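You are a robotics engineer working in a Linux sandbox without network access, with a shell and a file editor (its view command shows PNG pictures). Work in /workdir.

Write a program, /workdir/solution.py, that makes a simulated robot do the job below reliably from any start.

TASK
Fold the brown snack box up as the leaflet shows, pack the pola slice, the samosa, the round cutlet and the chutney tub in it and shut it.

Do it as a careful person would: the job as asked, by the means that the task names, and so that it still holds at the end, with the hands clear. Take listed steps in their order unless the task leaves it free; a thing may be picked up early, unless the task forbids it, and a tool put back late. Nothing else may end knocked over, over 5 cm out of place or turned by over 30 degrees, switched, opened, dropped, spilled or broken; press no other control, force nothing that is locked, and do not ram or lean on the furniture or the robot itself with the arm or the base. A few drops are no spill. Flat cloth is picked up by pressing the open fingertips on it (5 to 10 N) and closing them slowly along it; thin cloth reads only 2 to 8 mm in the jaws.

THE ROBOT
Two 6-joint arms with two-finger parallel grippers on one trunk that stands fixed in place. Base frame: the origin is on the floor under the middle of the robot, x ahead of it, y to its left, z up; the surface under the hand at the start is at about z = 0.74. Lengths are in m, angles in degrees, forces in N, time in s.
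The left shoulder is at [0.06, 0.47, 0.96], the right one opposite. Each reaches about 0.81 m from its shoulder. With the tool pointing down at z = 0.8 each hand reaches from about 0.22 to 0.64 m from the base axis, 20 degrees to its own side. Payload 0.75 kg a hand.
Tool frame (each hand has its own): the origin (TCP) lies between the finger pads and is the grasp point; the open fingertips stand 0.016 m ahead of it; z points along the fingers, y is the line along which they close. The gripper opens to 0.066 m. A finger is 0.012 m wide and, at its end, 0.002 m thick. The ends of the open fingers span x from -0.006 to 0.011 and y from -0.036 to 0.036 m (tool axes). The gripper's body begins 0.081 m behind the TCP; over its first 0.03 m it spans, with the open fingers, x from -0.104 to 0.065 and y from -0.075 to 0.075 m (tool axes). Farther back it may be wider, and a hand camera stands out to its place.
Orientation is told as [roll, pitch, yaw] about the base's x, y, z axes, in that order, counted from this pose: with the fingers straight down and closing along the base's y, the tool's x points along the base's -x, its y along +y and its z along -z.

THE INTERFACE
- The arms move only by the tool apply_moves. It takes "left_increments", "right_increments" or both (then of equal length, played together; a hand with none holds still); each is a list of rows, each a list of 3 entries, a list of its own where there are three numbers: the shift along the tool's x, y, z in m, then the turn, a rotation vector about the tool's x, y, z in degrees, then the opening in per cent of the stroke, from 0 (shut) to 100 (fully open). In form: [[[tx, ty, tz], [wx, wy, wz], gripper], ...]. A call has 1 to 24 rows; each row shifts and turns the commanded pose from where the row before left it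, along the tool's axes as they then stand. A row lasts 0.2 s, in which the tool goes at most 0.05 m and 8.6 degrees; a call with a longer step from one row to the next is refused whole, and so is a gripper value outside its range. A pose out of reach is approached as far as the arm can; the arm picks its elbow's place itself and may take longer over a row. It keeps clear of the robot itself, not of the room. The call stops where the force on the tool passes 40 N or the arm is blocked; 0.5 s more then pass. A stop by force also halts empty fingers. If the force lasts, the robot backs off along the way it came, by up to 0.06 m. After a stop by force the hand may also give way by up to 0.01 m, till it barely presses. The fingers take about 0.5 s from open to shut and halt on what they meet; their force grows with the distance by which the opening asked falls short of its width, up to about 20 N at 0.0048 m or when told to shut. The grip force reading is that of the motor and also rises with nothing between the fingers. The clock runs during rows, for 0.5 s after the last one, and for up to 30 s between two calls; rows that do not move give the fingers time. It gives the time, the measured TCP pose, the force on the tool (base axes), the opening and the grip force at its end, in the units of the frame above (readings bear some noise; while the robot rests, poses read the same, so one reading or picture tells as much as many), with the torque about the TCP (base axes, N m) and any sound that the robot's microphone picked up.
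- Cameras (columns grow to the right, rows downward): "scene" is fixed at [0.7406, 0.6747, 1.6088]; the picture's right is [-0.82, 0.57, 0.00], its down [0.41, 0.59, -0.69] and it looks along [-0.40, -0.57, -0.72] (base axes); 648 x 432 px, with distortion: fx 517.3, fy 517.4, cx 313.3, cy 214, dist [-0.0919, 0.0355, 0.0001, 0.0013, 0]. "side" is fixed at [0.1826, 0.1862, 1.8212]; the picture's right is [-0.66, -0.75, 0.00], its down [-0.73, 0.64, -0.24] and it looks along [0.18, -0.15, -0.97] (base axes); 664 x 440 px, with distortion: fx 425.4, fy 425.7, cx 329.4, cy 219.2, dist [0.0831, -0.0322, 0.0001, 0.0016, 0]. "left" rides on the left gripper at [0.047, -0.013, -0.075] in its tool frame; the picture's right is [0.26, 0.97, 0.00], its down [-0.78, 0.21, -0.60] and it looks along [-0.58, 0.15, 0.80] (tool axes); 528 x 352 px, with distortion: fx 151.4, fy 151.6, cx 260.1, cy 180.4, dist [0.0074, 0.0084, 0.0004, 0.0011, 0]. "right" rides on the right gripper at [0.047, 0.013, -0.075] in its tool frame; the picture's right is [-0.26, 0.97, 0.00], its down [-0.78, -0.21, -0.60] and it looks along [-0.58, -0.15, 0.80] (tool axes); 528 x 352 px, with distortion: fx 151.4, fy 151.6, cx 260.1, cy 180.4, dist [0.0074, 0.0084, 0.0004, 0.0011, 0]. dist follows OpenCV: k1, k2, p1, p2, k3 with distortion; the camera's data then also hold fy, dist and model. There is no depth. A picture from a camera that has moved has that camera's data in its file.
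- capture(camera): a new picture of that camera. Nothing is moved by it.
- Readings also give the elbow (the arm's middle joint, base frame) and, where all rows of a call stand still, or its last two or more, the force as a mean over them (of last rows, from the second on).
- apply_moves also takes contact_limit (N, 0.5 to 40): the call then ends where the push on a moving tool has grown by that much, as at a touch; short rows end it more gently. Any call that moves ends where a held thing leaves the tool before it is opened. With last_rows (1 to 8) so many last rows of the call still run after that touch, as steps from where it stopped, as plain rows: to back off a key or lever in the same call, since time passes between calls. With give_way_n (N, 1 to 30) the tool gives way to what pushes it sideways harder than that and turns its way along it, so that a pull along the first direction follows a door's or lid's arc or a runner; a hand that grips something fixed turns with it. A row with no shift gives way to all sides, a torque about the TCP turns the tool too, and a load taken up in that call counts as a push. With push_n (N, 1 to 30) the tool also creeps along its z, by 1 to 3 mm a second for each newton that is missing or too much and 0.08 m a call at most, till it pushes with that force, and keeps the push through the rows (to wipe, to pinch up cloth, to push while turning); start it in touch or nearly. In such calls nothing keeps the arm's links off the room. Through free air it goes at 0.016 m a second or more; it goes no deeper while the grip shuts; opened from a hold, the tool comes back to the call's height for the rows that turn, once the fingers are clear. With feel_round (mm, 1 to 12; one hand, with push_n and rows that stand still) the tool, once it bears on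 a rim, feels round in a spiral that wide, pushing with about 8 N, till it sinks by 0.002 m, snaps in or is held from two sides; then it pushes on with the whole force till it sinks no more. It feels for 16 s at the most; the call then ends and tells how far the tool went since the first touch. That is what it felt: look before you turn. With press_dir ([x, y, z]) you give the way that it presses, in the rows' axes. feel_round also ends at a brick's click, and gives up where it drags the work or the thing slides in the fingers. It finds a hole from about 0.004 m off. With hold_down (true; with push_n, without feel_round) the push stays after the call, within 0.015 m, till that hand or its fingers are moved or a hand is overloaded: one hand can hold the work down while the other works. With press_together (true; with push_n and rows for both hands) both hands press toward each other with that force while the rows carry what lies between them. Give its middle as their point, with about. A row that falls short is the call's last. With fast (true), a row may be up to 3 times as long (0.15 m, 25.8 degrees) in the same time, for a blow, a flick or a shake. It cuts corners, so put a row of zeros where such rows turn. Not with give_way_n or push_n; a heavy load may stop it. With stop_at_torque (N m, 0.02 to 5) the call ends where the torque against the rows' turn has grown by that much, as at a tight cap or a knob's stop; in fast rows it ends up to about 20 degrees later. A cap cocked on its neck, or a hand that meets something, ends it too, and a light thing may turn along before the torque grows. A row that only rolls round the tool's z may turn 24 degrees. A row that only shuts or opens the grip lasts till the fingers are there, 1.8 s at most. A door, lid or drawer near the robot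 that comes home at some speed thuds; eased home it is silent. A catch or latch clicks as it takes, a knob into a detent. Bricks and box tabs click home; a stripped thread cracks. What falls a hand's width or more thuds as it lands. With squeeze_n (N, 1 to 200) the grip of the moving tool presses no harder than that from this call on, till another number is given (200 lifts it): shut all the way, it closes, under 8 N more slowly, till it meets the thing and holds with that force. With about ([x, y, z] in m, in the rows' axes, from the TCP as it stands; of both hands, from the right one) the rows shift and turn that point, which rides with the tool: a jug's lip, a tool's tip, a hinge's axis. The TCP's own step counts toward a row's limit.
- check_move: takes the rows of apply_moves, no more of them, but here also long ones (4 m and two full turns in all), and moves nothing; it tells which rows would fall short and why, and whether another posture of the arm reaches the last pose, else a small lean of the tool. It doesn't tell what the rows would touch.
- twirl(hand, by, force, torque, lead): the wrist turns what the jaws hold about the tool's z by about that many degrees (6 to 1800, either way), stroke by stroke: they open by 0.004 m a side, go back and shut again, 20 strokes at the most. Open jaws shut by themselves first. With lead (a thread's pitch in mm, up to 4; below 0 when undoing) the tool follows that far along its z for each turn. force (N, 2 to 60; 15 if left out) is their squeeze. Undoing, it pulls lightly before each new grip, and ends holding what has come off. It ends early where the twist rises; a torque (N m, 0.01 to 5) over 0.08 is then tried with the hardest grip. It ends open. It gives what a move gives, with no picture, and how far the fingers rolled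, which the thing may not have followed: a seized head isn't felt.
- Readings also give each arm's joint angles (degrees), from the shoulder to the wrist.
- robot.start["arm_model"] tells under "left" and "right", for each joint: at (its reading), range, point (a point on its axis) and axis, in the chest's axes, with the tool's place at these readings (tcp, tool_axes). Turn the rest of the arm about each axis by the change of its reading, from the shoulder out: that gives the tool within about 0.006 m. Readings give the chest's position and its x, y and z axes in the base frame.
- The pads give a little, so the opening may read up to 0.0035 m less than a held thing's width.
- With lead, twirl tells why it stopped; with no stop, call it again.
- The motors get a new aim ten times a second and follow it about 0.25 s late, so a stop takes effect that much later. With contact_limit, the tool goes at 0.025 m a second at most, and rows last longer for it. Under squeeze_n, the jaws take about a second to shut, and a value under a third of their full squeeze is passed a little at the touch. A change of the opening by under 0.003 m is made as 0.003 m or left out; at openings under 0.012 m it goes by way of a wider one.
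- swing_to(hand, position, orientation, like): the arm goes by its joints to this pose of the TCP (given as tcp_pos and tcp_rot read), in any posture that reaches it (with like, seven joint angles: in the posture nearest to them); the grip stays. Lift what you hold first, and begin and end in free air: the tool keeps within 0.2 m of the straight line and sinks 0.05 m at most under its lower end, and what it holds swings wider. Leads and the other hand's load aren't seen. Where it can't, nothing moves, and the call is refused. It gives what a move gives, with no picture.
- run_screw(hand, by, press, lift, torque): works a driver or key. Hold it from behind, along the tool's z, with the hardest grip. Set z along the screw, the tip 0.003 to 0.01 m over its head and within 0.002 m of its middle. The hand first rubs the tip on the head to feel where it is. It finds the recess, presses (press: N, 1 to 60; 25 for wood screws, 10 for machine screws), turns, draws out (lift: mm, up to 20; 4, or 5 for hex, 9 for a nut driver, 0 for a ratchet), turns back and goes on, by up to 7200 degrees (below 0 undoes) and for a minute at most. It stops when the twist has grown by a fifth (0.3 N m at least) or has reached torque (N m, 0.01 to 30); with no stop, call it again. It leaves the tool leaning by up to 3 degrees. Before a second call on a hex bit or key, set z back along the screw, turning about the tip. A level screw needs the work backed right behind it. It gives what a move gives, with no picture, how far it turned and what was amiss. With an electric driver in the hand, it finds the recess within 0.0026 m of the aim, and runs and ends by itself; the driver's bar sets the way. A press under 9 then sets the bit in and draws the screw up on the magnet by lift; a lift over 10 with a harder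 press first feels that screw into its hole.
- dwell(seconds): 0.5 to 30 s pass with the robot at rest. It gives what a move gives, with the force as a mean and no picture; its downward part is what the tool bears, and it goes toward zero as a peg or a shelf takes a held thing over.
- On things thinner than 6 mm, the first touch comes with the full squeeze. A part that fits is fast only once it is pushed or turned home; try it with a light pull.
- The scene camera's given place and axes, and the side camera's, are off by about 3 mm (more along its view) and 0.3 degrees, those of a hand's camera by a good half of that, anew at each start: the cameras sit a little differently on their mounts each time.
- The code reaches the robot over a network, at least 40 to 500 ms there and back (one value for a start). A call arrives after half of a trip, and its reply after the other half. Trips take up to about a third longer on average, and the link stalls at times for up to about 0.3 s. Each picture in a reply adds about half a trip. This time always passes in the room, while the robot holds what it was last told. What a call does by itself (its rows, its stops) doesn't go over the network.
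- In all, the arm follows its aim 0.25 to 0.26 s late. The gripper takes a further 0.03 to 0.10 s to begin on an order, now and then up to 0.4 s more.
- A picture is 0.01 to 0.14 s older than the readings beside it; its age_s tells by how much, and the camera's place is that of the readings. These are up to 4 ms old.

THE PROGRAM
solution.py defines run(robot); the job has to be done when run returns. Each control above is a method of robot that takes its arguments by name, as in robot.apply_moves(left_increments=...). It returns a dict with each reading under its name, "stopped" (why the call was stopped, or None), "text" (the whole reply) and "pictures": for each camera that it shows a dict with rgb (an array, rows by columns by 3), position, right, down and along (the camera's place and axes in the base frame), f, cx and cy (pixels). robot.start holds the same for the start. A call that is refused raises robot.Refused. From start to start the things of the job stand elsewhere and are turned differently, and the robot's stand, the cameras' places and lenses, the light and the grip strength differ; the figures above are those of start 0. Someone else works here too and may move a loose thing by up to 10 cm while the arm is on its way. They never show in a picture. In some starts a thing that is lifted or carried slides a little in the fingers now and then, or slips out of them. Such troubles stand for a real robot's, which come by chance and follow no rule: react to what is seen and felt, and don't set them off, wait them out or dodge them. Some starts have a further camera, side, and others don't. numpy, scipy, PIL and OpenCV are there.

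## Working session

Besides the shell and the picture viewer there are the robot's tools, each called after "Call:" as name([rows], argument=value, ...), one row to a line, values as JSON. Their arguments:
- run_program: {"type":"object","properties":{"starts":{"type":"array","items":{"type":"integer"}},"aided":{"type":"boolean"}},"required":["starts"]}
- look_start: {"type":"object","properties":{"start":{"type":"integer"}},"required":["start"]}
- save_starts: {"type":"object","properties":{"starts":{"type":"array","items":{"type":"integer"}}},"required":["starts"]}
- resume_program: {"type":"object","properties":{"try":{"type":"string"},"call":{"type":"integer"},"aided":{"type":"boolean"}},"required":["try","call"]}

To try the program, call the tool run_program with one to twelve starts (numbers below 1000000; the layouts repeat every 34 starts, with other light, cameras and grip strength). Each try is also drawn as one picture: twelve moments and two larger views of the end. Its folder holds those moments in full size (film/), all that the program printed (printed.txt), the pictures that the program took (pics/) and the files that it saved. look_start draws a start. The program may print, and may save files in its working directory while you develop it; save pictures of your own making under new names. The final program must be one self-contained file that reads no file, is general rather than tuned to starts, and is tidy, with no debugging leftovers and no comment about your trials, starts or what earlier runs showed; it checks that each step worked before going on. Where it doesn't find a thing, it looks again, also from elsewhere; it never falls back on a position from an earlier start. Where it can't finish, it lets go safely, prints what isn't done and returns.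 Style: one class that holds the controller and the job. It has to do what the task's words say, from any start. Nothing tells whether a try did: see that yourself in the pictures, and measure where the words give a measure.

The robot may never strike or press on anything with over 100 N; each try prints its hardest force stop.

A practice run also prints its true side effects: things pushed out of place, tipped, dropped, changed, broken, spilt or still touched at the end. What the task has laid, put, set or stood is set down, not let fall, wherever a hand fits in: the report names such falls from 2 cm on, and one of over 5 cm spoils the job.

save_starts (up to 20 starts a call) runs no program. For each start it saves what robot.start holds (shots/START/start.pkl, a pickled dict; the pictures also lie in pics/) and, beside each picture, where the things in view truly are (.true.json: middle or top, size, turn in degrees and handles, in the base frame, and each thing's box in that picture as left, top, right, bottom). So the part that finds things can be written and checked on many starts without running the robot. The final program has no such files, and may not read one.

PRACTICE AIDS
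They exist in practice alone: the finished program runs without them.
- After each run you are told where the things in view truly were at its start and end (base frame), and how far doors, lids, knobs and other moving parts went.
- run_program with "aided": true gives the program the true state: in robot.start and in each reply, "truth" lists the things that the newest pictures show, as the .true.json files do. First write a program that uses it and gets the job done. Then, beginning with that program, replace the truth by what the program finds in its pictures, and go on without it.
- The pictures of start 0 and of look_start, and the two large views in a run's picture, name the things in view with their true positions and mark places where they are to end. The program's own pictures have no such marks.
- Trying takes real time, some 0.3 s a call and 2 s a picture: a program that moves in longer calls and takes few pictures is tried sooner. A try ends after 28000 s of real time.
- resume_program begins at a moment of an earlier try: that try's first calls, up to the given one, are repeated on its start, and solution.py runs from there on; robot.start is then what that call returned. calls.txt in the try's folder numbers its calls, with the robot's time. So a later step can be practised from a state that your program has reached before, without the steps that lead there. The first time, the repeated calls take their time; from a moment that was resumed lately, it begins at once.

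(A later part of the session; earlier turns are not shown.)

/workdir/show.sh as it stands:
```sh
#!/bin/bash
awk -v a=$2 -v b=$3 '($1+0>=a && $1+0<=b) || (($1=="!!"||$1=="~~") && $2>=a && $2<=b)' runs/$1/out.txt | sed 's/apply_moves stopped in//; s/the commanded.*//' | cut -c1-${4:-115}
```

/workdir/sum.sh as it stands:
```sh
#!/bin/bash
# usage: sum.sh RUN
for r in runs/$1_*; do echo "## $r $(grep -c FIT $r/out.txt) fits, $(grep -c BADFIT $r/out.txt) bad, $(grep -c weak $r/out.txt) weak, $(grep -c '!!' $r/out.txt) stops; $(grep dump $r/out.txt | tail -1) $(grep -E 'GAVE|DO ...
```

Call:
run_program(starts=[23,24,26,27,28,30,32,6,29,31], aided=true)

```text
start 23: the program ran to its end; ended at 1722 s after 929 calls; force stops 4, the hardest at 41 N; side effects: none; picture: runs/128_start23/film.png
truly, at the start (base frame, m): brown snack box middle [0.358, 0.072, 0.741], turned -17.0 degrees; pola slice middle [0.334, -0.202, 0.761], turned 84.0 degrees; brown snack box inside top [0.359, 0.074, 0.743], turned -17.0 degrees; samosa middle [0.416, -0.21, 0.759], turned 84.0 degrees; round cutlet middle [0.5, -0.218, 0.759], turned -96.0 degrees; chutney tub middle [0.583, -0.227, 0.761], turned 84.0 degrees; brown snack box left side middle [0.243, 0.108, 0.741], turned to 0.0 degrees (shut 90.0, open 0.0); brown snack box back wall middle [0.396, 0.192, 0.741], turned to -0.0 degrees (shut 90.0, open 0.0); brown snack box right side middle [0.474, 0.036, 0.741], turned to 0.0 degrees (shut 90.0, open 0.0); brown snack box front wall middle [0.321, -0.048, 0.741], turned to -0.0 degrees (shut 90.0, open 0.0); brown snack box left back ear middle [0.28, 0.228, 0.741], turned to 0.0 degrees (shut 90.0, open 0.0); brown snack box wall top middle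 [0.313, -0.074, 0.741], turned to -0.0 degrees (shut 90.0, open 0.0); brown snack box right back ear middle [0.511, 0.156, 0.741], turned to 0.0 degrees (shut 90.0, open 0.0); brown snack box left front ear middle [0.205, -0.014, 0.741], turned to -0.0 degrees (shut 90.0, open 0.0); brown snack box inner wall middle [0.305, -0.1, 0.741], turned to 0.0 degrees (shut 90.0, open 0.0); brown snack box right front ear middle [0.436, -0.085, 0.741], turned to -0.0 degrees (shut 90.0, open 0.0)
truly, at the end (base frame, m): brown snack box middle [0.392, 0.029, 0.741], turned 1.0 degrees; pola slice middle [0.43, 0.072, 0.754], turned -94.0 degrees; brown snack box inside top [0.392, 0.03, 0.743], turned 1.0 degrees; samosa middle [0.355, 0.068, 0.752], turned -16.0 degrees; chutney tub middle [0.352, -0.013, 0.754], turned 114.0 degrees; green napkin middle [0.588, -0.463, 0.763], its own corners [[0.603, -0.467, 0.741], [0.621, -0.36, 0.741], [0.556, -0.395, 0.754], [0.571, -0.583, 0.741]], 23% lying open; small white board middle [0.46, -0.214, 0.745], turned 84.0 degrees; brown snack box wall top middle [0.393, -0.07, 0.79], turned to 81.8 degrees (shut 90.0, open 0.0); brown snack box left front ear middle [0.326, -0.071, 0.766], turned to 89.6 degrees (shut 90.0, open 0.0)
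truly, parts that move: brown snack box left side turns from 90 (shut) to 0 (open) degrees: 0 at the start, 0 to 146.5 on the way, 89.6 at the end; brown snack box back wall turns from 90 (shut) to 0 (open) degrees: -0 at the start, -0.4 to 90.5 on the way, 87.5 at the end; brown snack box right side turns from 90 (shut) to 0 (open) degrees: 0 at the start, 0 to 149.1 on the way, 89.6 at the end; brown snack box front wall turns from 90 (shut) to 0 (open) degrees: -0 at the start, -0.2 to 90.7 on the way, 89.5 at the end; brown snack box left back ear turns from 90 (shut) to 0 (open) degrees: 0 at the start, -27.9 to 158.2 on the way, 90.2 at the end; brown snack box wall top turns from 90 (shut) to 0 (open) degrees: -0 at the start, -0.1 to 98 on the way, 81.8 at the end; brown snack box right back ear turns from 90 (shut) to 0 (open) degrees: 0 at the start, -37.1 to 155.7 on the way, 89.4 at the end; brown snack box left front ear turns from 90 (shut) to 0 (open) degrees: -0 at the start, -27.9 to 153.6 on the way, 89.6 at the end

start 24: the program ran to its end; ended at 1592 s after 890 calls; force stops 1, the hardest at 40 N; side effects: none; picture: runs/128_start24/film.png
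truly, at the start (base frame, m): brown snack box middle [0.432, 0.162, 0.741], turned -7.0 degrees; pola slice middle [0.349, -0.217, 0.761], turned 85.0 degrees; brown snack box inside top [0.433, 0.164, 0.743], turned -7.0 degrees; samosa middle [0.432, -0.223, 0.759], turned 85.0 degrees; round cutlet middle [0.516, -0.23, 0.759], turned -95.0 degrees; chutney tub middle [0.598, -0.237, 0.761], turned 85.0 degrees; brown snack box front wall middle [0.416, 0.038, 0.741], turned to -0.0 degrees (shut 90.0, open 0.0); brown snack box left side middle [0.313, 0.178, 0.741], turned to 0.0 degrees (shut 90.0, open 0.0); small white board middle [0.474, -0.227, 0.745], turned 85.0 degrees; brown snack box wall top middle [0.413, 0.011, 0.741], turned to -0.0 degrees (shut 90.0, open 0.0); brown snack box left front ear middle [0.296, 0.052, 0.741], turned to -0.0 degrees (shut 90.0, open 0.0); brown snack box inner wall middle [0.409, -0.016, 0.741], turned to 0.0 degrees (shut 90.0, open 0.0); brown snack box right side middle [0.552, 0.147, 0.741], turned to 0.0 degrees (shut 90.0, open 0.0); brown snack box back wall middle [0.449, 0.287, 0.741], turned to -0.0 degrees (shut 90.0, open 0.0); brown snack box right front ear middle [0.535, 0.02, 0.741], turned to -0.0 degrees (shut 90.0, open 0.0); brown snack box left back ear middle [0.329, 0.302, 0.741], turned to 0.0 degrees (shut 90.0, open 0.0)
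truly, at the end (base frame, m): brown snack box middle [0.392, 0.031, 0.741], turned 1.0 degrees; pola slice middle [0.431, 0.071, 0.754], turned -94.0 degrees; brown snack box inside top [0.392, 0.033, 0.743], turned 1.0 degrees; samosa middle [0.358, 0.073, 0.752], turned -14.0 degrees; small white board middle [0.474, -0.227, 0.745], turned 85.0 degrees; green napkin middle [0.638, -0.414, 0.763], its own corners [[0.653, -0.417, 0.741], [0.671, -0.31, 0.741], [0.606, -0.345, 0.754], [0.621, -0.533, 0.741]], 23% lying open; brown snack box wall top middle [0.394, -0.068, 0.79], turned to 82.6 degrees (shut 90.0, open 0.0); brown snack box left front ear middle [0.327, -0.069, 0.766], turned to 89.6 degrees (shut 90.0, open 0.0)
truly, parts that move: brown snack box front wall turns from 90 (shut) to 0 (open) degrees: -0 at the start, -0.2 to 90.7 on the way, 89.5 at the end; brown snack box left side turns from 90 (shut) to 0 (open) degrees: 0 at the start, 0 to 146.3 on the way, 89.6 at the end; brown snack box wall top turns from 90 (shut) to 0 (open) degrees: -0 at the start, -1 to 97.7 on the way, 82.6 at the end; brown snack box left front ear turns from 90 (shut) to 0 (open) degrees: -0 at the start, -27.9 to 153.2 on the way, 89.6 at the end; brown snack box inner wall turns from 90 (shut) to 0 (open) degrees: 0 at the start, 0 to 109.7 on the way, 97.8 at the end; brown snack box right side turns from 90 (shut) to 0 (open) degrees: 0 at the start, 0 to 149.4 on the way, 89.6 at the end; brown snack box back wall turns from 90 (shut) to 0 (open) degrees: -0 at the start, -0.7 to 90.5 on the way, 87.5 at the end; brown snack box right front ear turns from 90 (shut) to 0 (open) degrees: -0 at the start, -37 to 151.9 on the way, 89.6 at the end

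start 26: the program ran to its end; ended at 1571 s after 998 calls; force stops 1, the hardest at 40 N; side effects: none; picture: runs/128_start26/film.png
truly, at the start (base frame, m): brown snack box middle [0.439, 0.092, 0.741], turned 12.0 degrees; pola slice middle [0.559, -0.199, 0.761], turned -86.0 degrees; brown snack box inside top [0.438, 0.094, 0.743], turned 12.0 degrees; samosa middle [0.476, -0.205, 0.759], turned -86.0 degrees; round cutlet middle [0.392, -0.21, 0.759], turned 94.0 degrees; chutney tub middle [0.309, -0.215, 0.761], turned -86.0 degrees; brown snack box left side middle [0.321, 0.067, 0.741], turned to 0.0 degrees (shut 90.0, open 0.0); small white board middle [0.434, -0.207, 0.745], turned -86.0 degrees; brown snack box left back ear middle [0.295, 0.19, 0.741], turned to 0.0 degrees (shut 90.0, open 0.0); brown snack box left front ear middle [0.347, -0.058, 0.741], turned to -0.0 degrees (shut 90.0, open 0.0); brown snack box back wall middle [0.412, 0.215, 0.741], turned to -0.0 degrees (shut 90.0, open 0.0); brown snack box front wall middle [0.465, -0.031, 0.741], turned to -0.0 degrees (shut 90.0, open 0.0); brown snack box wall top middle [0.471, -0.058, 0.741], turned to -0.0 degrees (shut 90.0, open 0.0); brown snack box inner wall middle [0.476, -0.084, 0.741], turned to 0.0 degrees (shut 90.0, open 0.0); brown snack box right side middle [0.557, 0.117, 0.741], turned to 0.0 degrees (shut 90.0, open 0.0); brown snack box right back ear middle [0.53, 0.24, 0.741], turned to 0.0 degrees (shut 90.0, open 0.0)
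truly, at the end (base frame, m): brown snack box middle [0.385, 0.023, 0.741], turned 1.0 degrees; pola slice middle [0.425, 0.066, 0.754], turned -96.0 degrees; brown snack box inside top [0.385, 0.024, 0.743], turned 1.0 degrees; round cutlet middle [0.428, -0.022, 0.752], turned 3.0 degrees; chutney tub middle [0.344, -0.018, 0.754], turned -72.0 degrees; small white board middle [0.434, -0.207, 0.745], turned -86.0 degrees; green napkin middle [0.638, -0.414, 0.763], its own corners [[0.653, -0.417, 0.741], [0.671, -0.31, 0.741], [0.606, -0.345, 0.754], [0.621, -0.533, 0.741]], 23% lying open; brown snack box wall top middle [0.386, -0.076, 0.79], turned to 80.2 degrees (shut 90.0, open 0.0); brown snack box left front ear middle [0.318, -0.077, 0.766], turned to 89.6 degrees (shut 90.0, open 0.0); brown snack box front wall middle [0.386, -0.079, 0.766], turned to 89.5 degrees (shut 90.0, open 0.0)
truly, parts that move: brown snack box left side turns from 90 (shut) to 0 (open) degrees: 0 at the start, 0 to 149.1 on the way, 89.5 at the end; brown snack box left back ear turns from 90 (shut) to 0 (open) degrees: 0 at the start, -32.6 to 156.9 on the way, 90 at the end; brown snack box left front ear turns from 90 (shut) to 0 (open) degrees: -0 at the start, -32 to 153.6 on the way, 89.6 at the end; brown snack box back wall turns from 90 (shut) to 0 (open) degrees: -0 at the start, -1.6 to 90.5 on the way, 87.5 at the end; brown snack box front wall turns from 90 (shut) to 0 (open) degrees: -0 at the start, -0.2 to 90.6 on the way, 89.5 at the end; brown snack box wall top turns from 90 (shut) to 0 (open) degrees: -0 at the start, -1 to 98.2 on the way, 80.2 at the end; brown snack box inner wall turns from 90 (shut) to 0 (open) degrees: 0 at the start, -0.1 to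 110.6 on the way, 98.8 at the end; brown snack box right side turns from 90 (shut) to 0 (open) degrees: 0 at the start, 0 to 155.7 on the way, 90 at the end

start 27: the program ran to its end; ended at 1453 s after 926 calls; force stops 1, the hardest at 45 N; side effects: none; picture: runs/128_start27/film.png
truly, at the start (base frame, m): brown snack box middle [0.452, 0.177, 0.742], turned -18.0 degrees; pola slice middle [0.38, -0.231, 0.761], turned 104.0 degrees; brown snack box inside top [0.452, 0.179, 0.743], turned -18.0 degrees; samosa middle [0.46, -0.21, 0.759], turned 104.0 degrees; round cutlet middle [0.542, -0.19, 0.759], turned -76.0 degrees; chutney tub middle [0.623, -0.17, 0.761], turned 104.0 degrees; small white board middle [0.501, -0.2, 0.745], turned 104.0 degrees; brown snack box left front ear middle [0.297, 0.095, 0.742], turned to -0.0 degrees (shut 90.0, open 0.0); brown snack box front wall middle [0.412, 0.058, 0.742], turned to -0.0 degrees (shut 90.0, open 0.0); brown snack box wall top middle [0.403, 0.032, 0.742], turned to 0.0 degrees (shut 90.0, open 0.0); brown snack box inner wall middle [0.395, 0.006, 0.742], turned to 0.0 degrees (shut 90.0, open 0.0); brown snack box left side middle [0.337, 0.216, 0.742], turned to -0.0 degrees (shut 90.0, open 0.0); brown snack box right front ear middle [0.526, 0.018, 0.742], turned to -0.0 degrees (shut 90.0, open 0.0); brown snack box right side middle [0.566, 0.139, 0.742], turned to -0.0 degrees (shut 90.0, open 0.0); brown snack box left back ear middle [0.377, 0.334, 0.742], turned to 0.0 degrees (shut 90.0, open 0.0); brown snack box back wall middle [0.491, 0.297, 0.742], turned to -0.0 degrees (shut 90.0, open 0.0)
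truly, at the end (base frame, m): brown snack box middle [0.387, 0.03, 0.741], turned 1.0 degrees; pola slice middle [0.428, 0.071, 0.754], turned -96.0 degrees; brown snack box inside top [0.387, 0.032, 0.743], turned 1.0 degrees; round cutlet middle [0.431, -0.01, 0.752], turned -151.0 degrees; small white board middle [0.501, -0.2, 0.745], turned 104.0 degrees; green napkin middle [0.638, -0.414, 0.763], its own corners [[0.653, -0.417, 0.741], [0.671, -0.31, 0.741], [0.606, -0.345, 0.754], [0.621, -0.533, 0.741]], 23% lying open; brown snack box wall top middle [0.389, -0.068, 0.79], turned to 80.2 degrees (shut 90.0, open 0.0)
truly, parts that move: brown snack box left front ear turns from 90 (shut) to 0 (open) degrees: -0 at the start, -59.1 to 152.6 on the way, 89.6 at the end; brown snack box front wall turns from 90 (shut) to 0 (open) degrees: -0 at the start, -0.2 to 90.5 on the way, 89.5 at the end; brown snack box wall top turns from 90 (shut) to 0 (open) degrees: 0 at the start, -0.9 to 97.7 on the way, 80.2 at the end; brown snack box inner wall turns from 90 (shut) to 0 (open) degrees: 0 at the start, -0.6 to 109.8 on the way, 98.8 at the end; brown snack box left side turns from 90 (shut) to 0 (open) degrees: -0 at the start, -0 to 154.9 on the way, 89.9 at the end; brown snack box right front ear turns from 90 (shut) to 0 (open) degrees: -0 at the start, -29.6 to 153.4 on the way, 89.6 at the end; brown snack box right side turns from 90 (shut) to 0 (open) degrees: -0 at the start, -0 to 147.3 on the way, 89.6 at the end; brown snack box left back ear turns from 90 (shut) to 0 (open) degrees: 0 at the start, -59.1 to 156.5 on the way, 90 at the end

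start 28: the program ran to its end; ended at 1561 s after 883 calls; force stops 0; side effects: none; picture: runs/128_start28/film.png
truly, at the start (base frame, m): brown snack box middle [0.396, 0.123, 0.741], turned 18.0 degrees; pola slice middle [0.56, -0.196, 0.761], turned -90.0 degrees; brown snack box inside top [0.395, 0.124, 0.743], turned 18.0 degrees; samosa middle [0.477, -0.197, 0.759], turned -90.0 degrees; round cutlet middle [0.393, -0.197, 0.759], turned 90.0 degrees; chutney tub middle [0.31, -0.197, 0.761], turned -90.0 degrees; small white board middle [0.435, -0.197, 0.745], turned -90.0 degrees; brown snack box left side middle [0.281, 0.086, 0.741], turned to 0.0 degrees (shut 90.0, open 0.0); brown snack box left front ear middle [0.32, -0.036, 0.741], turned to -0.0 degrees (shut 90.0, open 0.0); brown snack box inner wall middle [0.451, -0.049, 0.741], turned to 0.0 degrees (shut 90.0, open 0.0); brown snack box front wall middle [0.434, 0.003, 0.741], turned to -0.0 degrees (shut 90.0, open 0.0); brown snack box wall top middle [0.442, -0.023, 0.741], turned to -0.0 degrees (shut 90.0, open 0.0); brown snack box left back ear middle [0.243, 0.205, 0.741], turned to 0.0 degrees (shut 90.0, open 0.0); brown snack box back wall middle [0.357, 0.242, 0.741], turned to -0.0 degrees (shut 90.0, open 0.0); brown snack box right side middle [0.511, 0.159, 0.741], turned to 0.0 degrees (shut 90.0, open 0.0); brown snack box right front ear middle [0.549, 0.038, 0.741], turned to -0.0 degrees (shut 90.0, open 0.0)
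truly, at the end (base frame, m): brown snack box middle [0.391, 0.025, 0.741], turned 1.0 degrees; pola slice middle [0.445, 0.075, 0.754], turned -118.0 degrees; brown snack box inside top [0.391, 0.027, 0.743], turned 1.0 degrees; round cutlet middle [0.435, -0.016, 0.752], turned -60.0 degrees; chutney tub middle [0.356, -0.014, 0.754], turned -74.0 degrees; small white board middle [0.435, -0.197, 0.745], turned -90.0 degrees; green napkin middle [0.638, -0.413, 0.763], its own corners [[0.653, -0.417, 0.741], [0.671, -0.31, 0.741], [0.606, -0.345, 0.754], [0.621, -0.533, 0.741]], 23% lying open; brown snack box wall top middle [0.393, -0.073, 0.79], turned to 81.0 degrees (shut 90.0, open 0.0); brown snack box left front ear middle [0.325, -0.074, 0.766], turned to 89.6 degrees (shut 90.0, open 0.0); brown snack box front wall middle [0.393, -0.076, 0.766], turned to 89.5 degrees (shut 90.0, open 0.0)
truly, parts that move: brown snack box left side turns from 90 (shut) to 0 (open) degrees: 0 at the start, 0 to 148.1 on the way, 89.5 at the end; brown snack box left front ear turns from 90 (shut) to 0 (open) degrees: -0 at the start, -34.1 to 153.3 on the way, 89.6 at the end; brown snack box inner wall turns from 90 (shut) to 0 (open) degrees: 0 at the start, -0.1 to 119.2 on the way, 98.5 at the end; brown snack box front wall turns from 90 (shut) to 0 (open) degrees: -0 at the start, -0.2 to 90.6 on the way, 89.5 at the end; brown snack box wall top turns from 90 (shut) to 0 (open) degrees: -0 at the start, -0.1 to 81 on the way, 81 at the end; brown snack box left back ear turns from 90 (shut) to 0 (open) degrees: 0 at the start, -34.1 to 155.8 on the way, 89.6 at the end; brown snack box back wall turns from 90 (shut) to 0 (open) degrees: -0 at the start, -1.1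 to 90.5 on the way, 87.5 at the end; brown snack box right side turns from 90 (shut) to 0 (open) degrees: 0 at the start, 0 to 148.1 on the way, 89.5 at the end

start 30: the program ran to its end; ended at 1444 s after 948 calls; force stops 0; side effects: none; picture: runs/128_start30/film.png
truly, at the start (base frame, m): brown snack box middle [0.489, 0.174, 0.741], turned 2.0 degrees; pola slice middle [0.554, -0.195, 0.761], turned -89.0 degrees; brown snack box inside top [0.489, 0.176, 0.743], turned 2.0 degrees; samosa middle [0.471, -0.197, 0.759], turned -89.0 degrees; round cutlet middle [0.387, -0.198, 0.759], turned 91.0 degrees; chutney tub middle [0.304, -0.198, 0.761], turned -89.0 degrees; small white board middle [0.429, -0.197, 0.745], turned -89.0 degrees; brown snack box left side middle [0.369, 0.17, 0.741], turned to 0.0 degrees (shut 90.0, open 0.0); brown snack box inner wall middle [0.495, -0.006, 0.741], turned to 0.0 degrees (shut 90.0, open 0.0); brown snack box left front ear middle [0.373, 0.043, 0.741], turned to -0.0 degrees (shut 90.0, open 0.0); brown snack box wall top middle [0.494, 0.021, 0.741], turned to -0.0 degrees (shut 90.0, open 0.0); brown snack box left back ear middle [0.365, 0.296, 0.741], turned to 0.0 degrees (shut 90.0, open 0.0); brown snack box front wall middle [0.493, 0.049, 0.741], turned to -0.0 degrees (shut 90.0, open 0.0); green napkin middle [0.638, -0.413, 0.763], its own corners [[0.653, -0.417, 0.741], [0.671, -0.31, 0.741], [0.606, -0.345, 0.754], [0.621, -0.533, 0.741]], 23% lying open; brown snack box back wall middle [0.485, 0.3, 0.741], turned to -0.0 degrees (shut 90.0, open 0.0); brown snack box right front ear middle [0.614, 0.051, 0.741], turned to -0.0 degrees (shut 90.0, open 0.0)
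truly, at the end (base frame, m): brown snack box middle [0.386, 0.035, 0.741], turned 0.0 degrees; pola slice middle [0.434, 0.085, 0.754], turned -130.0 degrees; brown snack box inside top [0.386, 0.036, 0.743], turned 0.0 degrees; round cutlet middle [0.431, -0.013, 0.752], turned 0.0 degrees; chutney tub middle [0.348, -0.005, 0.754], turned -46.0 degrees; small white board middle [0.429, -0.197, 0.745], turned -89.0 degrees; green napkin middle [0.638, -0.413, 0.763], its own corners [[0.653, -0.417, 0.741], [0.671, -0.31, 0.741], [0.606, -0.345, 0.754], [0.621, -0.533, 0.741]], 23% lying open; brown snack box wall top middle [0.387, -0.064, 0.79], turned to 81.5 degrees (shut 90.0, open 0.0); brown snack box left front ear middle [0.32, -0.064, 0.766], turned to 89.6 degrees (shut 90.0, open 0.0)
truly, parts that move: brown snack box left side turns from 90 (shut) to 0 (open) degrees: 0 at the start, 0 to 147.7 on the way, 89.5 at the end; brown snack box inner wall turns from 90 (shut) to 0 (open) degrees: 0 at the start, -0.7 to 111.7 on the way, 98.8 at the end; brown snack box left front ear turns from 90 (shut) to 0 (open) degrees: -0 at the start, -32.1 to 152.4 on the way, 89.6 at the end; brown snack box wall top turns from 90 (shut) to 0 (open) degrees: -0 at the start, -0.8 to 97.1 on the way, 81.5 at the end; brown snack box left back ear turns from 90 (shut) to 0 (open) degrees: 0 at the start, -32 to 157.8 on the way, 90 at the end; brown snack box front wall turns from 90 (shut) to 0 (open) degrees: -0 at the start, -0.2 to 90.6 on the way, 89.6 at the end; brown snack box back wall turns from 90 (shut) to 0 (open) degrees: -0 at the start, -0.4 to 90.5 on the way, 87.5 at the end; brown snack box right front ear turns from 90 (shut) to 0 (open) degrees: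 -0 at the start, -29.9 to 153.2 on the way, 89.6 at the end

start 32: the program ran to its end; ended at 1963 s after 1117 calls; force stops 3, the hardest at 47 N; side effects: none; picture: runs/128_start32/film.png
truly, at the start (base frame, m): brown snack box middle [0.401, 0.105, 0.741], turned -9.0 degrees; pola slice middle [0.55, -0.157, 0.761], turned -86.0 degrees; brown snack box inside top [0.401, 0.107, 0.743], turned -9.0 degrees; samosa middle [0.468, -0.164, 0.759], turned -86.0 degrees; round cutlet middle [0.384, -0.17, 0.759], turned 94.0 degrees; chutney tub middle [0.301, -0.176, 0.761], turned -86.0 degrees; small white board middle [0.425, -0.167, 0.745], turned -86.0 degrees; brown snack box left side middle [0.282, 0.125, 0.741], turned to 0.0 degrees (shut 90.0, open 0.0); brown snack box front wall middle [0.38, -0.019, 0.741], turned to -0.0 degrees (shut 90.0, open 0.0); brown snack box left front ear middle [0.261, -0.001, 0.741], turned to -0.0 degrees (shut 90.0, open 0.0); brown snack box wall top middle [0.376, -0.046, 0.741], turned to -0.0 degrees (shut 90.0, open 0.0); brown snack box inner wall middle [0.372, -0.072, 0.741], turned to 0.0 degrees (shut 90.0, open 0.0); brown snack box right side middle [0.52, 0.086, 0.741], turned to 0.0 degrees (shut 90.0, open 0.0); brown snack box back wall middle [0.421, 0.229, 0.741], turned to -0.0 degrees (shut 90.0, open 0.0); brown snack box right front ear middle [0.499, -0.04, 0.741], turned to -0.0 degrees (shut 90.0, open 0.0); brown snack box left back ear middle [0.302, 0.248, 0.741], turned to 0.0 degrees (shut 90.0, open 0.0)
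truly, at the end (base frame, m): brown snack box middle [0.382, 0.043, 0.741], turned 0.0 degrees; pola slice middle [0.431, 0.098, 0.754], turned -129.0 degrees; brown snack box inside top [0.382, 0.045, 0.743], turned 0.0 degrees; round cutlet middle [0.423, 0.001, 0.752], turned -135.0 degrees; chutney tub middle [0.34, -0.001, 0.754], turned -44.0 degrees; small white board middle [0.426, -0.167, 0.745], turned -86.0 degrees; green napkin middle [0.638, -0.414, 0.763], its own corners [[0.653, -0.417, 0.741], [0.671, -0.31, 0.741], [0.606, -0.345, 0.754], [0.621, -0.533, 0.741]], 23% lying open
truly, parts that move: brown snack box left side turns from 90 (shut) to 0 (open) degrees: 0 at the start, 0 to 152.7 on the way, 89.8 at the end; brown snack box front wall turns from 90 (shut) to 0 (open) degrees: -0 at the start, -0.2 to 90.5 on the way, 89.5 at the end; brown snack box left front ear turns from 90 (shut) to 0 (open) degrees: -0 at the start, -51.7 to 150.9 on the way, 89.6 at the end; brown snack box wall top turns from 90 (shut) to 0 (open) degrees: -0 at the start, -1.1 to 97.9 on the way, 81.6 at the end; brown snack box inner wall turns from 90 (shut) to 0 (open) degrees: 0 at the start, -0.3 to 109.6 on the way, 98.7 at the end; brown snack box right side turns from 90 (shut) to 0 (open) degrees: 0 at the start, 0 to 146.2 on the way, 89.6 at the end; brown snack box back wall turns from 90 (shut) to 0 (open) degrees: -0 at the start, -0.4 to 90.5 on the way, 87.5 at the end; brown snack box right front ear turns from 90 (shut) to 0 (open) degrees: -0 at the start, -27.5 to 150 on the way, 89.6 at the end

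start 6: the program ran to its end; ended at 1527 s after 929 calls; force stops 3, the hardest at 40 N; side effects: none; picture: runs/128_start6/film.png
truly, at the start (base frame, m): brown snack box middle [0.349, 0.02, 0.741], turned -9.0 degrees; pola slice middle [0.59, -0.346, 0.761], turned -91.0 degrees; brown snack box inside top [0.349, 0.022, 0.743], turned -9.0 degrees; samosa middle [0.507, -0.345, 0.759], turned -91.0 degrees; round cutlet middle [0.423, -0.344, 0.759], turned 89.0 degrees; chutney tub middle [0.34, -0.342, 0.761], turned -91.0 degrees; brown snack box left side middle [0.23, 0.038, 0.741], turned to 0.0 degrees (shut 90.0, open 0.0); brown snack box front wall middle [0.33, -0.105, 0.741], turned to -0.0 degrees (shut 90.0, open 0.0); brown snack box right side middle [0.468, 0.002, 0.741], turned to 0.0 degrees (shut 90.0, open 0.0); brown snack box back wall middle [0.368, 0.144, 0.741], turned to -0.0 degrees (shut 90.0, open 0.0); brown snack box wall top middle [0.326, -0.132, 0.741], turned to -0.0 degrees (shut 90.0, open 0.0); brown snack box left front ear middle [0.211, -0.088, 0.741], turned to -0.0 degrees (shut 90.0, open 0.0); brown snack box right front ear middle [0.449, -0.124, 0.741], turned to -0.0 degrees (shut 90.0, open 0.0); brown snack box inner wall middle [0.322, -0.158, 0.741], turned to 0.0 degrees (shut 90.0, open 0.0); brown snack box left back ear middle [0.248, 0.162, 0.741], turned to 0.0 degrees (shut 90.0, open 0.0); brown snack box right back ear middle [0.487, 0.126, 0.741], turned to 0.0 degrees (shut 90.0, open 0.0)
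truly, at the end (base frame, m): brown snack box middle [0.381, 0.021, 0.741], turned -1.0 degrees; brown snack box inside top [0.381, 0.022, 0.743], turned -1.0 degrees; samosa middle [0.336, 0.059, 0.752], turned 104.0 degrees; round cutlet middle [0.427, -0.027, 0.752], turned 28.0 degrees; chutney tub middle [0.341, -0.017, 0.754], turned -62.0 degrees; small white board middle [0.465, -0.345, 0.745], turned -91.0 degrees; green napkin middle [0.538, -0.514, 0.763], its own corners [[0.553, -0.517, 0.741], [0.571, -0.41, 0.741], [0.506, -0.445, 0.754], [0.521, -0.633, 0.741]], 23% lying open; brown snack box wall top middle [0.38, -0.078, 0.79], turned to 80.5 degrees (shut 90.0, open 0.0); brown snack box left front ear middle [0.312, -0.077, 0.766], turned to 89.6 degrees (shut 90.0, open 0.0); brown snack box front wall middle [0.38, -0.081, 0.766], turned to 89.5 degrees (shut 90.0, open 0.0)
truly, parts that move: brown snack box left side turns from 90 (shut) to 0 (open) degrees: 0 at the start, 0 to 146.9 on the way, 89.6 at the end; brown snack box front wall turns from 90 (shut) to 0 (open) degrees: -0 at the start, -0.2 to 90.5 on the way, 89.5 at the end; brown snack box right side turns from 90 (shut) to 0 (open) degrees: 0 at the start, 0 to 147.7 on the way, 89.6 at the end; brown snack box back wall turns from 90 (shut) to 0 (open) degrees: -0 at the start, -0.9 to 90.5 on the way, 87.5 at the end; brown snack box wall top turns from 90 (shut) to 0 (open) degrees: -0 at the start, -0.6 to 92.5 on the way, 80.5 at the end; brown snack box left front ear turns from 90 (shut) to 0 (open) degrees: -0 at the start, -28 to 153 on the way, 89.6 at the end; brown snack box right front ear turns from 90 (shut) to 0 (open) degrees: -0 at the start, -28.5 to 150.8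 on the way, 89.6 at the end; brown snack box inner wall turns from 90 (shut) to 0 (open) degrees: 0 at the start, 0 to 118.2 on the way, 98.5 at the end

start 29: the program ran to its end; ended at 1399 s after 862 calls; force stops 0; side effects: none; picture: runs/128_start29/film.png
truly, at the start (base frame, m): brown snack box middle [0.488, 0.135, 0.741], turned -8.0 degrees; pola slice middle [0.65, -0.176, 0.761], turned -90.0 degrees; brown snack box inside top [0.488, 0.137, 0.743], turned -8.0 degrees; samosa middle [0.568, -0.177, 0.759], turned -90.0 degrees; round cutlet middle [0.483, -0.178, 0.759], turned 90.0 degrees; chutney tub middle [0.4, -0.178, 0.761], turned -90.0 degrees; brown snack box left front ear middle [0.351, 0.025, 0.741], turned to -0.0 degrees (shut 90.0, open 0.0); brown snack box left side middle [0.368, 0.151, 0.741], turned to 0.0 degrees (shut 90.0, open 0.0); brown snack box front wall middle [0.471, 0.011, 0.741], turned to -0.0 degrees (shut 90.0, open 0.0); brown snack box wall top middle [0.467, -0.016, 0.741], turned to -0.0 degrees (shut 90.0, open 0.0); brown snack box inner wall middle [0.464, -0.043, 0.741], turned to 0.0 degrees (shut 90.0, open 0.0); brown snack box left back ear middle [0.385, 0.275, 0.741], turned to 0.0 degrees (shut 90.0, open 0.0); brown snack box back wall middle [0.505, 0.26, 0.741], turned to -0.0 degrees (shut 90.0, open 0.0); small white board middle [0.525, -0.178, 0.745], turned -90.0 degrees; brown snack box right front ear middle [0.59, -0.007, 0.741], turned to -0.0 degrees (shut 90.0, open 0.0); brown snack box right side middle [0.607, 0.119, 0.741], turned to 0.0 degrees (shut 90.0, open 0.0)
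truly, at the end (base frame, m): brown snack box middle [0.41, 0.073, 0.741], turned 1.0 degrees; pola slice middle [0.65, -0.176, 0.761], turned -90.0 degrees; brown snack box inside top [0.41, 0.075, 0.743], turned 1.0 degrees; samosa middle [0.568, -0.177, 0.759], turned -90.0 degrees; round cutlet middle [0.483, -0.178, 0.759], turned 90.0 degrees; chutney tub middle [0.4, -0.178, 0.761], turned -90.0 degrees; brown snack box inner wall middle [0.411, -0.034, 0.792], turned to 71.1 degrees (shut 90.0, open 0.0); brown snack box wall top middle [0.412, -0.057, 0.783], turned to 41.4 degrees (shut 90.0, open 0.0); brown snack box front wall middle [0.412, -0.043, 0.761], turned to 52.5 degrees (shut 90.0, open 0.0); brown snack box right front ear middle [0.479, -0.025, 0.766], turned to 87.9 degrees (shut 90.0, open 0.0); brown snack box right back ear middle [0.478, 0.174, 0.766], turned to 87.7 degrees (shut 90.0, open 0.0); brown snack box back wall middle [0.408, 0.199, 0.742], turned to 0.0 degrees (shut 90.0, open 0.0); brown snack box left back ear middle [0.336, 0.171, 0.768], turned to 88.9 degrees (shut 90.0, open 0.0); brown snack box left front ear middle [0.342, -0.027, 0.768], turned to 87.8 degrees (shut 90.0, open 0.0); brown snack box right side middle [0.507, 0.075, 0.766], turned to 88.1 degrees (shut 90.0, open 0.0); brown snack box left side middle [0.311, 0.072, 0.766], turned to 85.0 degrees (shut 90.0, open 0.0)
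truly, parts that move: brown snack box left front ear turns from 90 (shut) to 0 (open) degrees: -0 at the start, -24.3 to 153.9 on the way, 87.8 at the end; brown snack box left side turns from 90 (shut) to 0 (open) degrees: 0 at the start, 0 to 145 on the way, 85 at the end; brown snack box front wall turns from 90 (shut) to 0 (open) degrees: -0 at the start, -0.2 to 91.1 on the way, 52.5 at the end; brown snack box wall top turns from 90 (shut) to 0 (open) degrees: -0 at the start, -1 to 73.5 on the way, 41.4 at the end; brown snack box inner wall turns from 90 (shut) to 0 (open) degrees: 0 at the start, -0.1 to 119.9 on the way, 71.1 at the end; brown snack box left back ear turns from 90 (shut) to 0 (open) degrees: 0 at the start, -24.3 to 157.2 on the way, 88.9 at the end; brown snack box back wall turns from 90 (shut) to 0 (open) degrees: -0 at the start, -0.7 to 0.4 on the way, 0 at the end; brown snack box right front ear turns from 90 (shut) to 0 (open) degrees: -0 at the start, -40 to 153.7 on the way, 87.9 at the end

start 31: the program ran to its end; ended at 1436 s after 851 calls; force stops 0; side effects: none; picture: runs/128_start31/film.png
truly, at the start (base frame, m): brown snack box middle [0.474, 0.173, 0.741], turned -12.0 degrees; pola slice middle [0.681, -0.237, 0.761], turned -94.0 degrees; brown snack box inside top [0.475, 0.175, 0.743], turned -12.0 degrees; samosa middle [0.598, -0.233, 0.759], turned -94.0 degrees; round cutlet middle [0.514, -0.227, 0.759], turned 86.0 degrees; chutney tub middle [0.431, -0.222, 0.761], turned -94.0 degrees; brown snack box left front ear middle [0.331, 0.073, 0.741], turned to -0.0 degrees (shut 90.0, open 0.0); brown snack box left side middle [0.356, 0.198, 0.741], turned to 0.0 degrees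 (shut 90.0, open 0.0); brown snack box front wall middle [0.449, 0.05, 0.741], turned to -0.0 degrees (shut 90.0, open 0.0); brown snack box wall top middle [0.444, 0.023, 0.741], turned to -0.0 degrees (shut 90.0, open 0.0); small white board middle [0.556, -0.23, 0.745], turned -94.0 degrees; brown snack box inner wall middle [0.438, -0.003, 0.741], turned to 0.0 degrees (shut 90.0, open 0.0); brown snack box left back ear middle [0.382, 0.32, 0.741], turned to 0.0 degrees (shut 90.0, open 0.0); brown snack box back wall middle [0.5, 0.297, 0.741], turned to -0.0 degrees (shut 90.0, open 0.0); brown snack box right front ear middle [0.567, 0.024, 0.741], turned to -0.0 degrees (shut 90.0, open 0.0)
truly, at the end (base frame, m): brown snack box middle [0.386, 0.025, 0.741], turned 0.0 degrees; brown snack box inside top [0.386, 0.027, 0.743], turned 0.0 degrees; samosa middle [0.351, 0.068, 0.752], turned -19.0 degrees; chutney tub middle [0.348, -0.015, 0.754], turned -64.0 degrees; small white board middle [0.558, -0.229, 0.745], turned -94.0 degrees; brown snack box wall top middle [0.386, -0.073, 0.79], turned to 80.6 degrees (shut 90.0, open 0.0); brown snack box left front ear middle [0.319, -0.073, 0.766], turned to 89.6 degrees (shut 90.0, open 0.0); brown snack box front wall middle [0.386, -0.077, 0.766], turned to 89.5 degrees (shut 90.0, open 0.0)
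truly, parts that move: brown snack box left front ear turns from 90 (shut) to 0 (open) degrees: -0 at the start, -27.9 to 152.9 on the way, 89.6 at the end; brown snack box left side turns from 90 (shut) to 0 (open) degrees: 0 at the start, 0 to 146.8 on the way, 89.5 at the end; brown snack box front wall turns from 90 (shut) to 0 (open) degrees: -0 at the start, -0.2 to 90.7 on the way, 89.5 at the end; brown snack box wall top turns from 90 (shut) to 0 (open) degrees: -0 at the start, -0.1 to 97.5 on the way, 80.6 at the end; brown snack box inner wall turns from 90 (shut) to 0 (open) degrees: 0 at the start, -0.6 to 110.8 on the way, 98.8 at the end; brown snack box left back ear turns from 90 (shut) to 0 (open) degrees: 0 at the start, -27.9 to 156.4 on the way, 90 at the end; brown snack box back wall turns from 90 (shut) to 0 (open) degrees: -0 at the start, -0.9 to 90.5 on the way, 87.5 at the end; brown snack box right front ear turns from 90 (shut) to 0 (open) degrees: -0 at the start, -28.8 to 149.1 on the way, 89.6 at the end
```

```bash
cd /workdir; ./sum.sh 128
```

```text
## runs/128_start23 109 fits, 8 bad, 1 weak, 9 stops; dump 927 step 13 real 2114s DONE
729 TROUBLE ('the right arm was stopped')
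 home o 53.8 top=82 back=88 lid=94 tuck=84
## runs/128_start24 108 fits, 2 bad, 0 weak, 3 stops; dump 888 step 13 real 2109s DONE
 home o 54.0 back=88 lid=94 tuck=86 ns=90
## runs/128_start26 122 fits, 5 bad, 0 weak, 4 stops; dump 996 step 13 real 2033s DONE
262 TROUBLE ('the left arm cannot reach [0.557 0.131 0.815]')
    path_rows < follow < turn_ear < turn_ears
286 TROUBLE ('the far front ear does not stay in')
    turn_ears < attempt
760 TROUBLE ('the right arm was stopped')
792 TROUBLE ('the right arm was stopped')
 home o 53.6 lid=94 tuck=86
## runs/128_start27 117 fits, 2 bad, 0 weak, 4 stops; dump 924 step 13 real 2044s DONE
 home o 54.1 lid=94 tuck=85 fs=90
## runs/128_start28 106 fits, 5 bad, 1 weak, 3 stops; dump 881 step 13 real 2003s DONE
 home o 53.8 lid=94 tuck=86 ns=89 T=391,25,1
## runs/128_start29 110 fits, 1 bad, 1 weak, 21 stops; dump 472 step 5 real 1157s GAVE UP
269 TROUBLE ('the far front ear is out of reach')
    turn_ear < turn_ears < attempt
520 TROUBLE ('the tabs of the front wall have not clicked')
    lock_front < attempt
589 TROUBLE ('the tabs of the front wall have not clicked')
    lock_front < attempt
655 TROUBLE ('the tabs of the front wall have not clicked')
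    lock_front < attempt
718 TROUBLE ('the tabs of the front wall have not clicked')
    lock_front < attempt
787 TROUBLE ('the tabs of the front wall have not clicked')
    lock_front < attempt
## runs/128_start30 110 fits, 6 bad, 2 weak, 5 stops; dump 946 step 13 real 2029s DONE
710 TROUBLE ('the box has moved')
    carry < pack < attempt
740 TROUBLE ('the right arm was stopped')
 home o 53.6 lid=94 tuck=86 T=386,35,0
## runs/128_start31 103 fits, 7 bad, 2 weak, 2 stops; dump 849 step 13 real 1891s DONE
 home o 54.0 back=88 lid=94 tuck=86 T=386,25,0
## runs/128_start32 128 fits, 10 bad, 2 weak, 11 stops; dump 1115 step 13 real 2315s DONE
796 TROUBLE ('the right arm was stopped')
828 TROUBLE ('the right arm was stopped')
858 TROUBLE ('the right arm was stopped')
956 TROUBLE ('the right arm was stopped')
988 TROUBLE ('the right arm was stopped')
 home o 54.0 top=81 lid=94 tuck=85 fs=90
## runs/128_start6 110 fits, 7 bad, 0 weak, 8 stops; dump 927 step 13 real 2058s DONE
726 TROUBLE ('the right arm was stopped')
 home o 53.4 lid=94 tuck=85 T=381,21,-1
```

```bash
cd /workdir && for s in 23 26 30 32 6; do echo "# $s"; sed -n '/== packing the pola/,/== shutting/p' runs/128_start$s/out.txt | grep -E "grip r|!!|~~|TROUBLE| set |==" | sed 's/apply_moves stopped in//; s/; the comm.*//; s/) l .*/)/' | cut -c1-75 | grep -B2 -A1 -E "!!|TROUBLE" | grep -v "arm was stopped"; done
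```

```text
# 23
== packing the pola slice
726 grip r -56,-224,28 e -1,-1,0 F -1,0,5 o 33.7 
   !! 728  row 4 (right hand): the held thing left the tool
753 grip r -55,-213,28 e -3,2,0 F -2,-2,5 o 32.8 
# 26
== packing the pola slice
757 grip r 172,-247,25 e -2,1,-3 F -1,0,3 o 34.1 
   !! 759  row 4 (right hand): the held thing left the tool
789 grip r 175,-264,25 e 0,-1,-3 F 2,0,3 o 35.0 
   !! 791  row 4 (right hand): the held thing left the tool
821 grip r 176,-278,26 e -2,-1,-3 F -4,-1,2 o 34.1 
# 30
694 grip r 168,-251,28 e 0,0,-1 F 1,0,3 o 32.0 
708 set r 165,-255,29 e -1,0,2 F 1,0,2 o 32.0 
710 TROUBLE Failure('the box has moved')
737 grip r 172,-255,25 e 3,0,-2 F -1,0,2 o 33.5 
   !! 739  row 4 (right hand): the held thing left the tool
770 grip r 168,-262,28 e 3,1,1 F -1,1,3 o 32.0 
# 32
== packing the pola slice
793 grip r 167,-219,26 e -1,0,-2 F 1,1,2 o 33.1 
   !! 795  row 7 (right hand): the held thing left the tool
825 grip r 157,-224,26 e -2,0,-1 F 1,0,0 o 36.4 
   !! 827  row 4 (right hand): the held thing left the tool
855 grip r 155,-237,29 e 2,2,2 F -4,-1,2 o 34.2 
   !! 857  row 4 (right hand): the held thing left the tool
885 grip r 154,-250,29 e 4,-2,2 F 2,0,0 o 34.6 
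--
== packing the round cutlet
953 grip r 0,-216,29 e -2,-1,-1 F -1,1,3 o 48.9 
   !! 955  row 13 (right hand): the held thing left the tool
986 grip r 16,-149,30 e -1,0,-2 F 0,-1,4 o 44.3 
   !! 987  row 4 (right hand): the held thing left the tool
1013 grip r 14,-142,26 e -1,-2,-3 F -1,-2,1 o 48.4 
# 6
== packing the pola slice
723 grip r 206,-389,25 e -2,0,-3 F -2,0,1 o 36.0 
   !! 725  row 4 (right hand): the held thing left the tool
751 grip r 206,-386,26 e -2,0,-2 F -3,-1,2 o 30.9 
```

```bash
cd /workdir && ./show.sh 128_start29 445 590 112 | sed 's/(right hand): the held thing left the tool;/slip/'
```

```text
448 FIT 283 0.71 d -2,1 -0.4 front=41/32! inner=11/34!
450 hold l 2,48,16 e 2,2,-2 F 1,2,25 o 40.3 ns=85 T=413,72,1
454 FIT 252 0.66 d -2,1 -0.3 front=44/32! inner=12/34!
459 around (-1, 0) r 4,-128,55 e 1,0,0 F -3,-3,1 o 66.1 
460 clamp r 5,-145,41 e 2,-1,-1 F 2,2,0 o 4.6 front=40 inner=21
461 lower 0.17 r 5,-146,40 e 2,-2,-3 F -1,2,2 o 4.6 front=36 top=12 inner=23 T=412,72,1
462 lower 0.33 r 5,-144,43 e 2,0,-1 F -2,4,3 o 4.6 front=38 top=18
463 lower 0.50 r 5,-144,41 e 2,0,-1 F -2,4,2 o 4.9 front=34 top=31
464 lower 0.67 r 5,-144,38 e 2,0,-2 F -1,3,3 o 5.3 front=28 top=46 inner=22
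465 lower 0.83 r 5,-147,32 e 2,-2,-4 F -1,2,4 o 2.8 front=17 top=63 inner=21
466 lower 1.00 r 4,-146,27 e 1,-2,-3 F -2,1,5 o 3.2 front=11 top=71 inner=27
467 dwell r 4,-146,27 e 1,-2,-3 F -2,-1,5 o 3.5 
469 off r 4,-128,111 e 1,-3,-1 F 1,0,-4 o 66.1 front=30 top=39
472 FIT 290 0.81 d -2,1 -0.4 front=27/30 top=56/39! inner=12/27!
475 FIT 67 0.86 d -1,3 -0.9 top=55/39! inner=11/27!
481 roll 54 r 5,-179,51 e 2,-1,0 F -4,-3,0 o 53.9 inner=29
482 roll 54 r 5,-170,57 e 2,-2,-1 F -3,-4,1 o 53.9 front=39 inner=32
483 roll 54 r 4,-158,62 e 1,-1,0 F -4,-5,1 o 53.9 front=48 top=43 inner=34
484 roll 54 r 4,-145,63 e 1,1,0 F -2,-5,2 o 53.9 front=53 top=48 inner=39
485 roll 54 r 3,-134,62 e 0,1,-1 F -2,-4,2 o 53.9 front=56 top=52 inner=42
486 roll 54 r 2,-123,58 e -1,0,-2 F -2,-4,2 o 53.9 top=59 inner=48
487 roll 33 r 2,-100,62 e -1,0,1 F -3,-6,3 o 33.3 front=88 top=45 inner=40 fs=87 nfe=90 ffe=89
488 roll 33 r 2,-97,56 e -1,-1,-4 F -2,-4,5 o 32.9 front=89 top=59 inner=49 nfe=94 ffe=91
489 roll 32 r 2,-96,56 e -1,-2,-2 F -3,-4,6 o 32.9 top=61 inner=54
490 roll 30 r 2,-92,54 e -1,0,-2 F -2,-5,5 o 30.1 top=66 inner=56 ns=86 ffe=92
491 roll 25 r 1,-91,53 e -2,0,1 F -6,-10,7 o 26.2 front=91 top=67 inner=62 ffe=93
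492 roll 35 r -1,-93,55 e -4,1,-5 F 3,0,-3 o 34.3 top=58 inner=50 fs=88 ffe=91
493 roll 45 r -1,-85,58 e -4,2,-2 F -5,-9,2 o 45.5 top=53 inner=46 ns=85
494 roll 45 r -1,-85,53 e -4,0,-5 F -4,-7,3 o 45.1 top=60 inner=52 ffe=90
495 roll 43 r -1,-84,50 e -4,0,-4 F -5,-6,3 o 42.0 top=63 inner=58
496 roll 41 r 0,-83,46 e -3,1,-3 F 1,1,5 o 42.0 top=65 inner=59 ns=86
497 roll 35 r 1,-86,43 e -2,-2,0 F -2,-4,8 o 35.7 top=70 inner=63 ffe=93
   !! 498  row 2 slip 
502 roll 32 r 1,-88,40 e -2,-2,1 F 2,1,7 o 30.1 top=72 inner=70 ns=88
503 roll 27 r 2,-88,40 e -1,0,4 F 2,-3,4 o 28.3 inner=72 T=412,73,1
   !! 504  row 2 slip 
508 pinch r 2,-92,38 e -1,5,3 F -5,-3,0 o 24.1 front=88 inner=87 nfe=89 ffe=90 T=413,74,1
509 pinch r 2,-95,39 e -1,1,4 F -6,-8,3 o 9.5 front=90 top=69 inner=111
510 pinch r 3,-98,40 e 0,-1,4 F 3,4,4 o 8.0 top=60 inner=120
511 seat r 3,-95,39 e 0,1,3 F -6,-9,8 o 9.5 top=71 inner=110
512 bear 6 r 3,-95,39 e 0,2,3 F -1,-3,13 o 9.5 fs=88
513 bear 11 r 3,-95,39 e 0,2,3 F -4,-8,14 o 9.5 
514 bear 15 r 3,-95,39 e 0,2,3 F -6,-9,19 o 9.5 
516 off r 3,-98,92 e 0,-1,-4 F 0,1,-3 o 65.5 front=52 top=42 inner=65 ns=85 nfe=88 ffe=88
519 FIT 265 0.81 d -2,1 -0.1 front=51/52 top=54/42! inner=50/65!
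520 TROUBLE Failure('the tabs of the front wall have not clicked') l -1,92,90 e 0,-2,-4 F 4,-2,-2 o 40.3 T=414,7
526 FIT 267 0.79 d -3,1 -0.1 front=51/52 top=53/42! inner=49/65!
530 FIT 317 0.83 d -3,1 -0.1 front=50/52 top=53/42! inner=50/65!
533 FIT 74 0.62 d -3,2 -0.2 top=54/42! inner=51/65!
535 hold l 2,47,16 e 2,0,-2 F -3,1,25 o 40.3 
538 FIT 54 0.73 d -1,1 -0.3 top=54/42! inner=51/65!
542 roll 54 r 6,-148,56 e 1,-2,-1 F -5,-4,2 o 53.6 
543 roll 54 r 6,-141,56 e 1,-2,-2 F -4,-5,3 o 53.6 front=59 top=45 inner=68
544 roll 54 r 6,-132,56 e 1,1,-1 F -5,-6,4 o 53.6 front=68 ns=86 nfe=100
545 roll 54 r 7,-126,54 e 1,2,0 F -1,0,7 o 53.6 front=75 ns=88 nfe=108
546 roll 54 r 6,-121,51 e 1,1,1 F 0,0,8 o 53.9 front=80 ns=91 nfe=114
547 roll 54 r 7,-118,49 e 2,0,2 F -4,-4,10 o 53.9 front=84 inner=66 nfe=117 ffe=89
548 roll 27 r 8,-90,62 e 3,3,5 F -3,-10,8 o 27.3 front=91 nfe=114 ffe=94
549 roll 27 r 8,-89,62 e 3,2,8 F -5,-8,16 o 27.3 inner=67 ffe=103
550 roll 24 r 8,-89,62 e 3,2,10 F -3,-6,19 o 26.6 top=42 inner=72 nfe=113
551 roll 22 r 8,-89,62 e 3,3,12 F -3,-6,20 o 25.9 top=38 inner=76 nfe=112
552 roll 20 r 8,-89,62 e 3,3,13 F -1,-3,18 o 25.2 top=35 inner=82 nfe=111
553 roll 29 r 7,-87,57 e 2,3,3 F -1,-8,5 o 30.4 top=40 nfe=106 ffe=90
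554 roll 38 r 2,-84,48 e -3,1,0 F -3,-8,4 o 37.8 top=50 inner=78 ns=86 nfe=93
555 roll 36 r 3,-86,39 e -2,-1,-6 F -2,-4,4 o 35.3 front=89 top=53 inner=87 nfe=91
556 roll 34 r 1,-87,33 e -4,-2,-11 F -2,-3,2 o 34.7 front=88 top=55 inner=92 ns=86 nfe=89
   !! 557  row 2 slip 
561 roll 33 r 0,-86,32 e -5,0,-9 F 4,8,-2 o 32.2 top=56 inner=94 T=413,75,1
562 roll 31 r -1,-86,33 e -6,1,-7 F 3,3,0 o 31.8 top=52 inner=97 T=412,75,1
   !! 563  row 2 slip 
567 roll 29 r 0,-86,34 e -5,1,-5 F -4,-7,-4 o 28.7 front=90 top=54 nfe=91
   !! 568  row 2 slip 
572 roll 27 r 0,-87,34 e -5,1,-3 F -4,-10,-5 o 26.9 top=56
   !! 573  row 3 slip 
577 pinch r 2,-92,37 e -6,5,0 F -5,-4,-1 o 24.1 top=59 inner=104 nfe=89 T=412,76,1
578 pinch r 3,-94,37 e -5,3,0 F -6,-8,1 o 9.5 front=90 top=63 inner=117 ns=88 T=413,75,1
579 pinch r 3,-96,37 e -5,1,0 F 1,4,1 o 8.0 top=60 inner=120
580 seat r 3,-94,36 e -5,2,-1 F -7,-8,1 o 9.1 top=68 inner=112
581 bear 6 r 3,-94,36 e -4,2,-1 F -2,-2,8 o 9.5 
582 bear 13 r 3,-94,36 e -4,3,-1 F -1,-1,15 o 9.5 
583 bear 16 r 3,-94,36 e -4,3,-1 F -2,-3,16 o 9.5 
585 off r 7,-97,93 e 0,0,-4 F -1,0,-2 o 65.5 front=52 top=42 inner=69 ns=85 nfe=88 ffe=88
588 FIT 271 0.83 d -2,1 0.2 front=51/52 top=52/42! inner=56/69!
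589 TROUBLE Failure('the tabs of the front wall have not clicked') l -2,92,95 e -4,-1,1 F 2,-2,-2 o 39.9 
```

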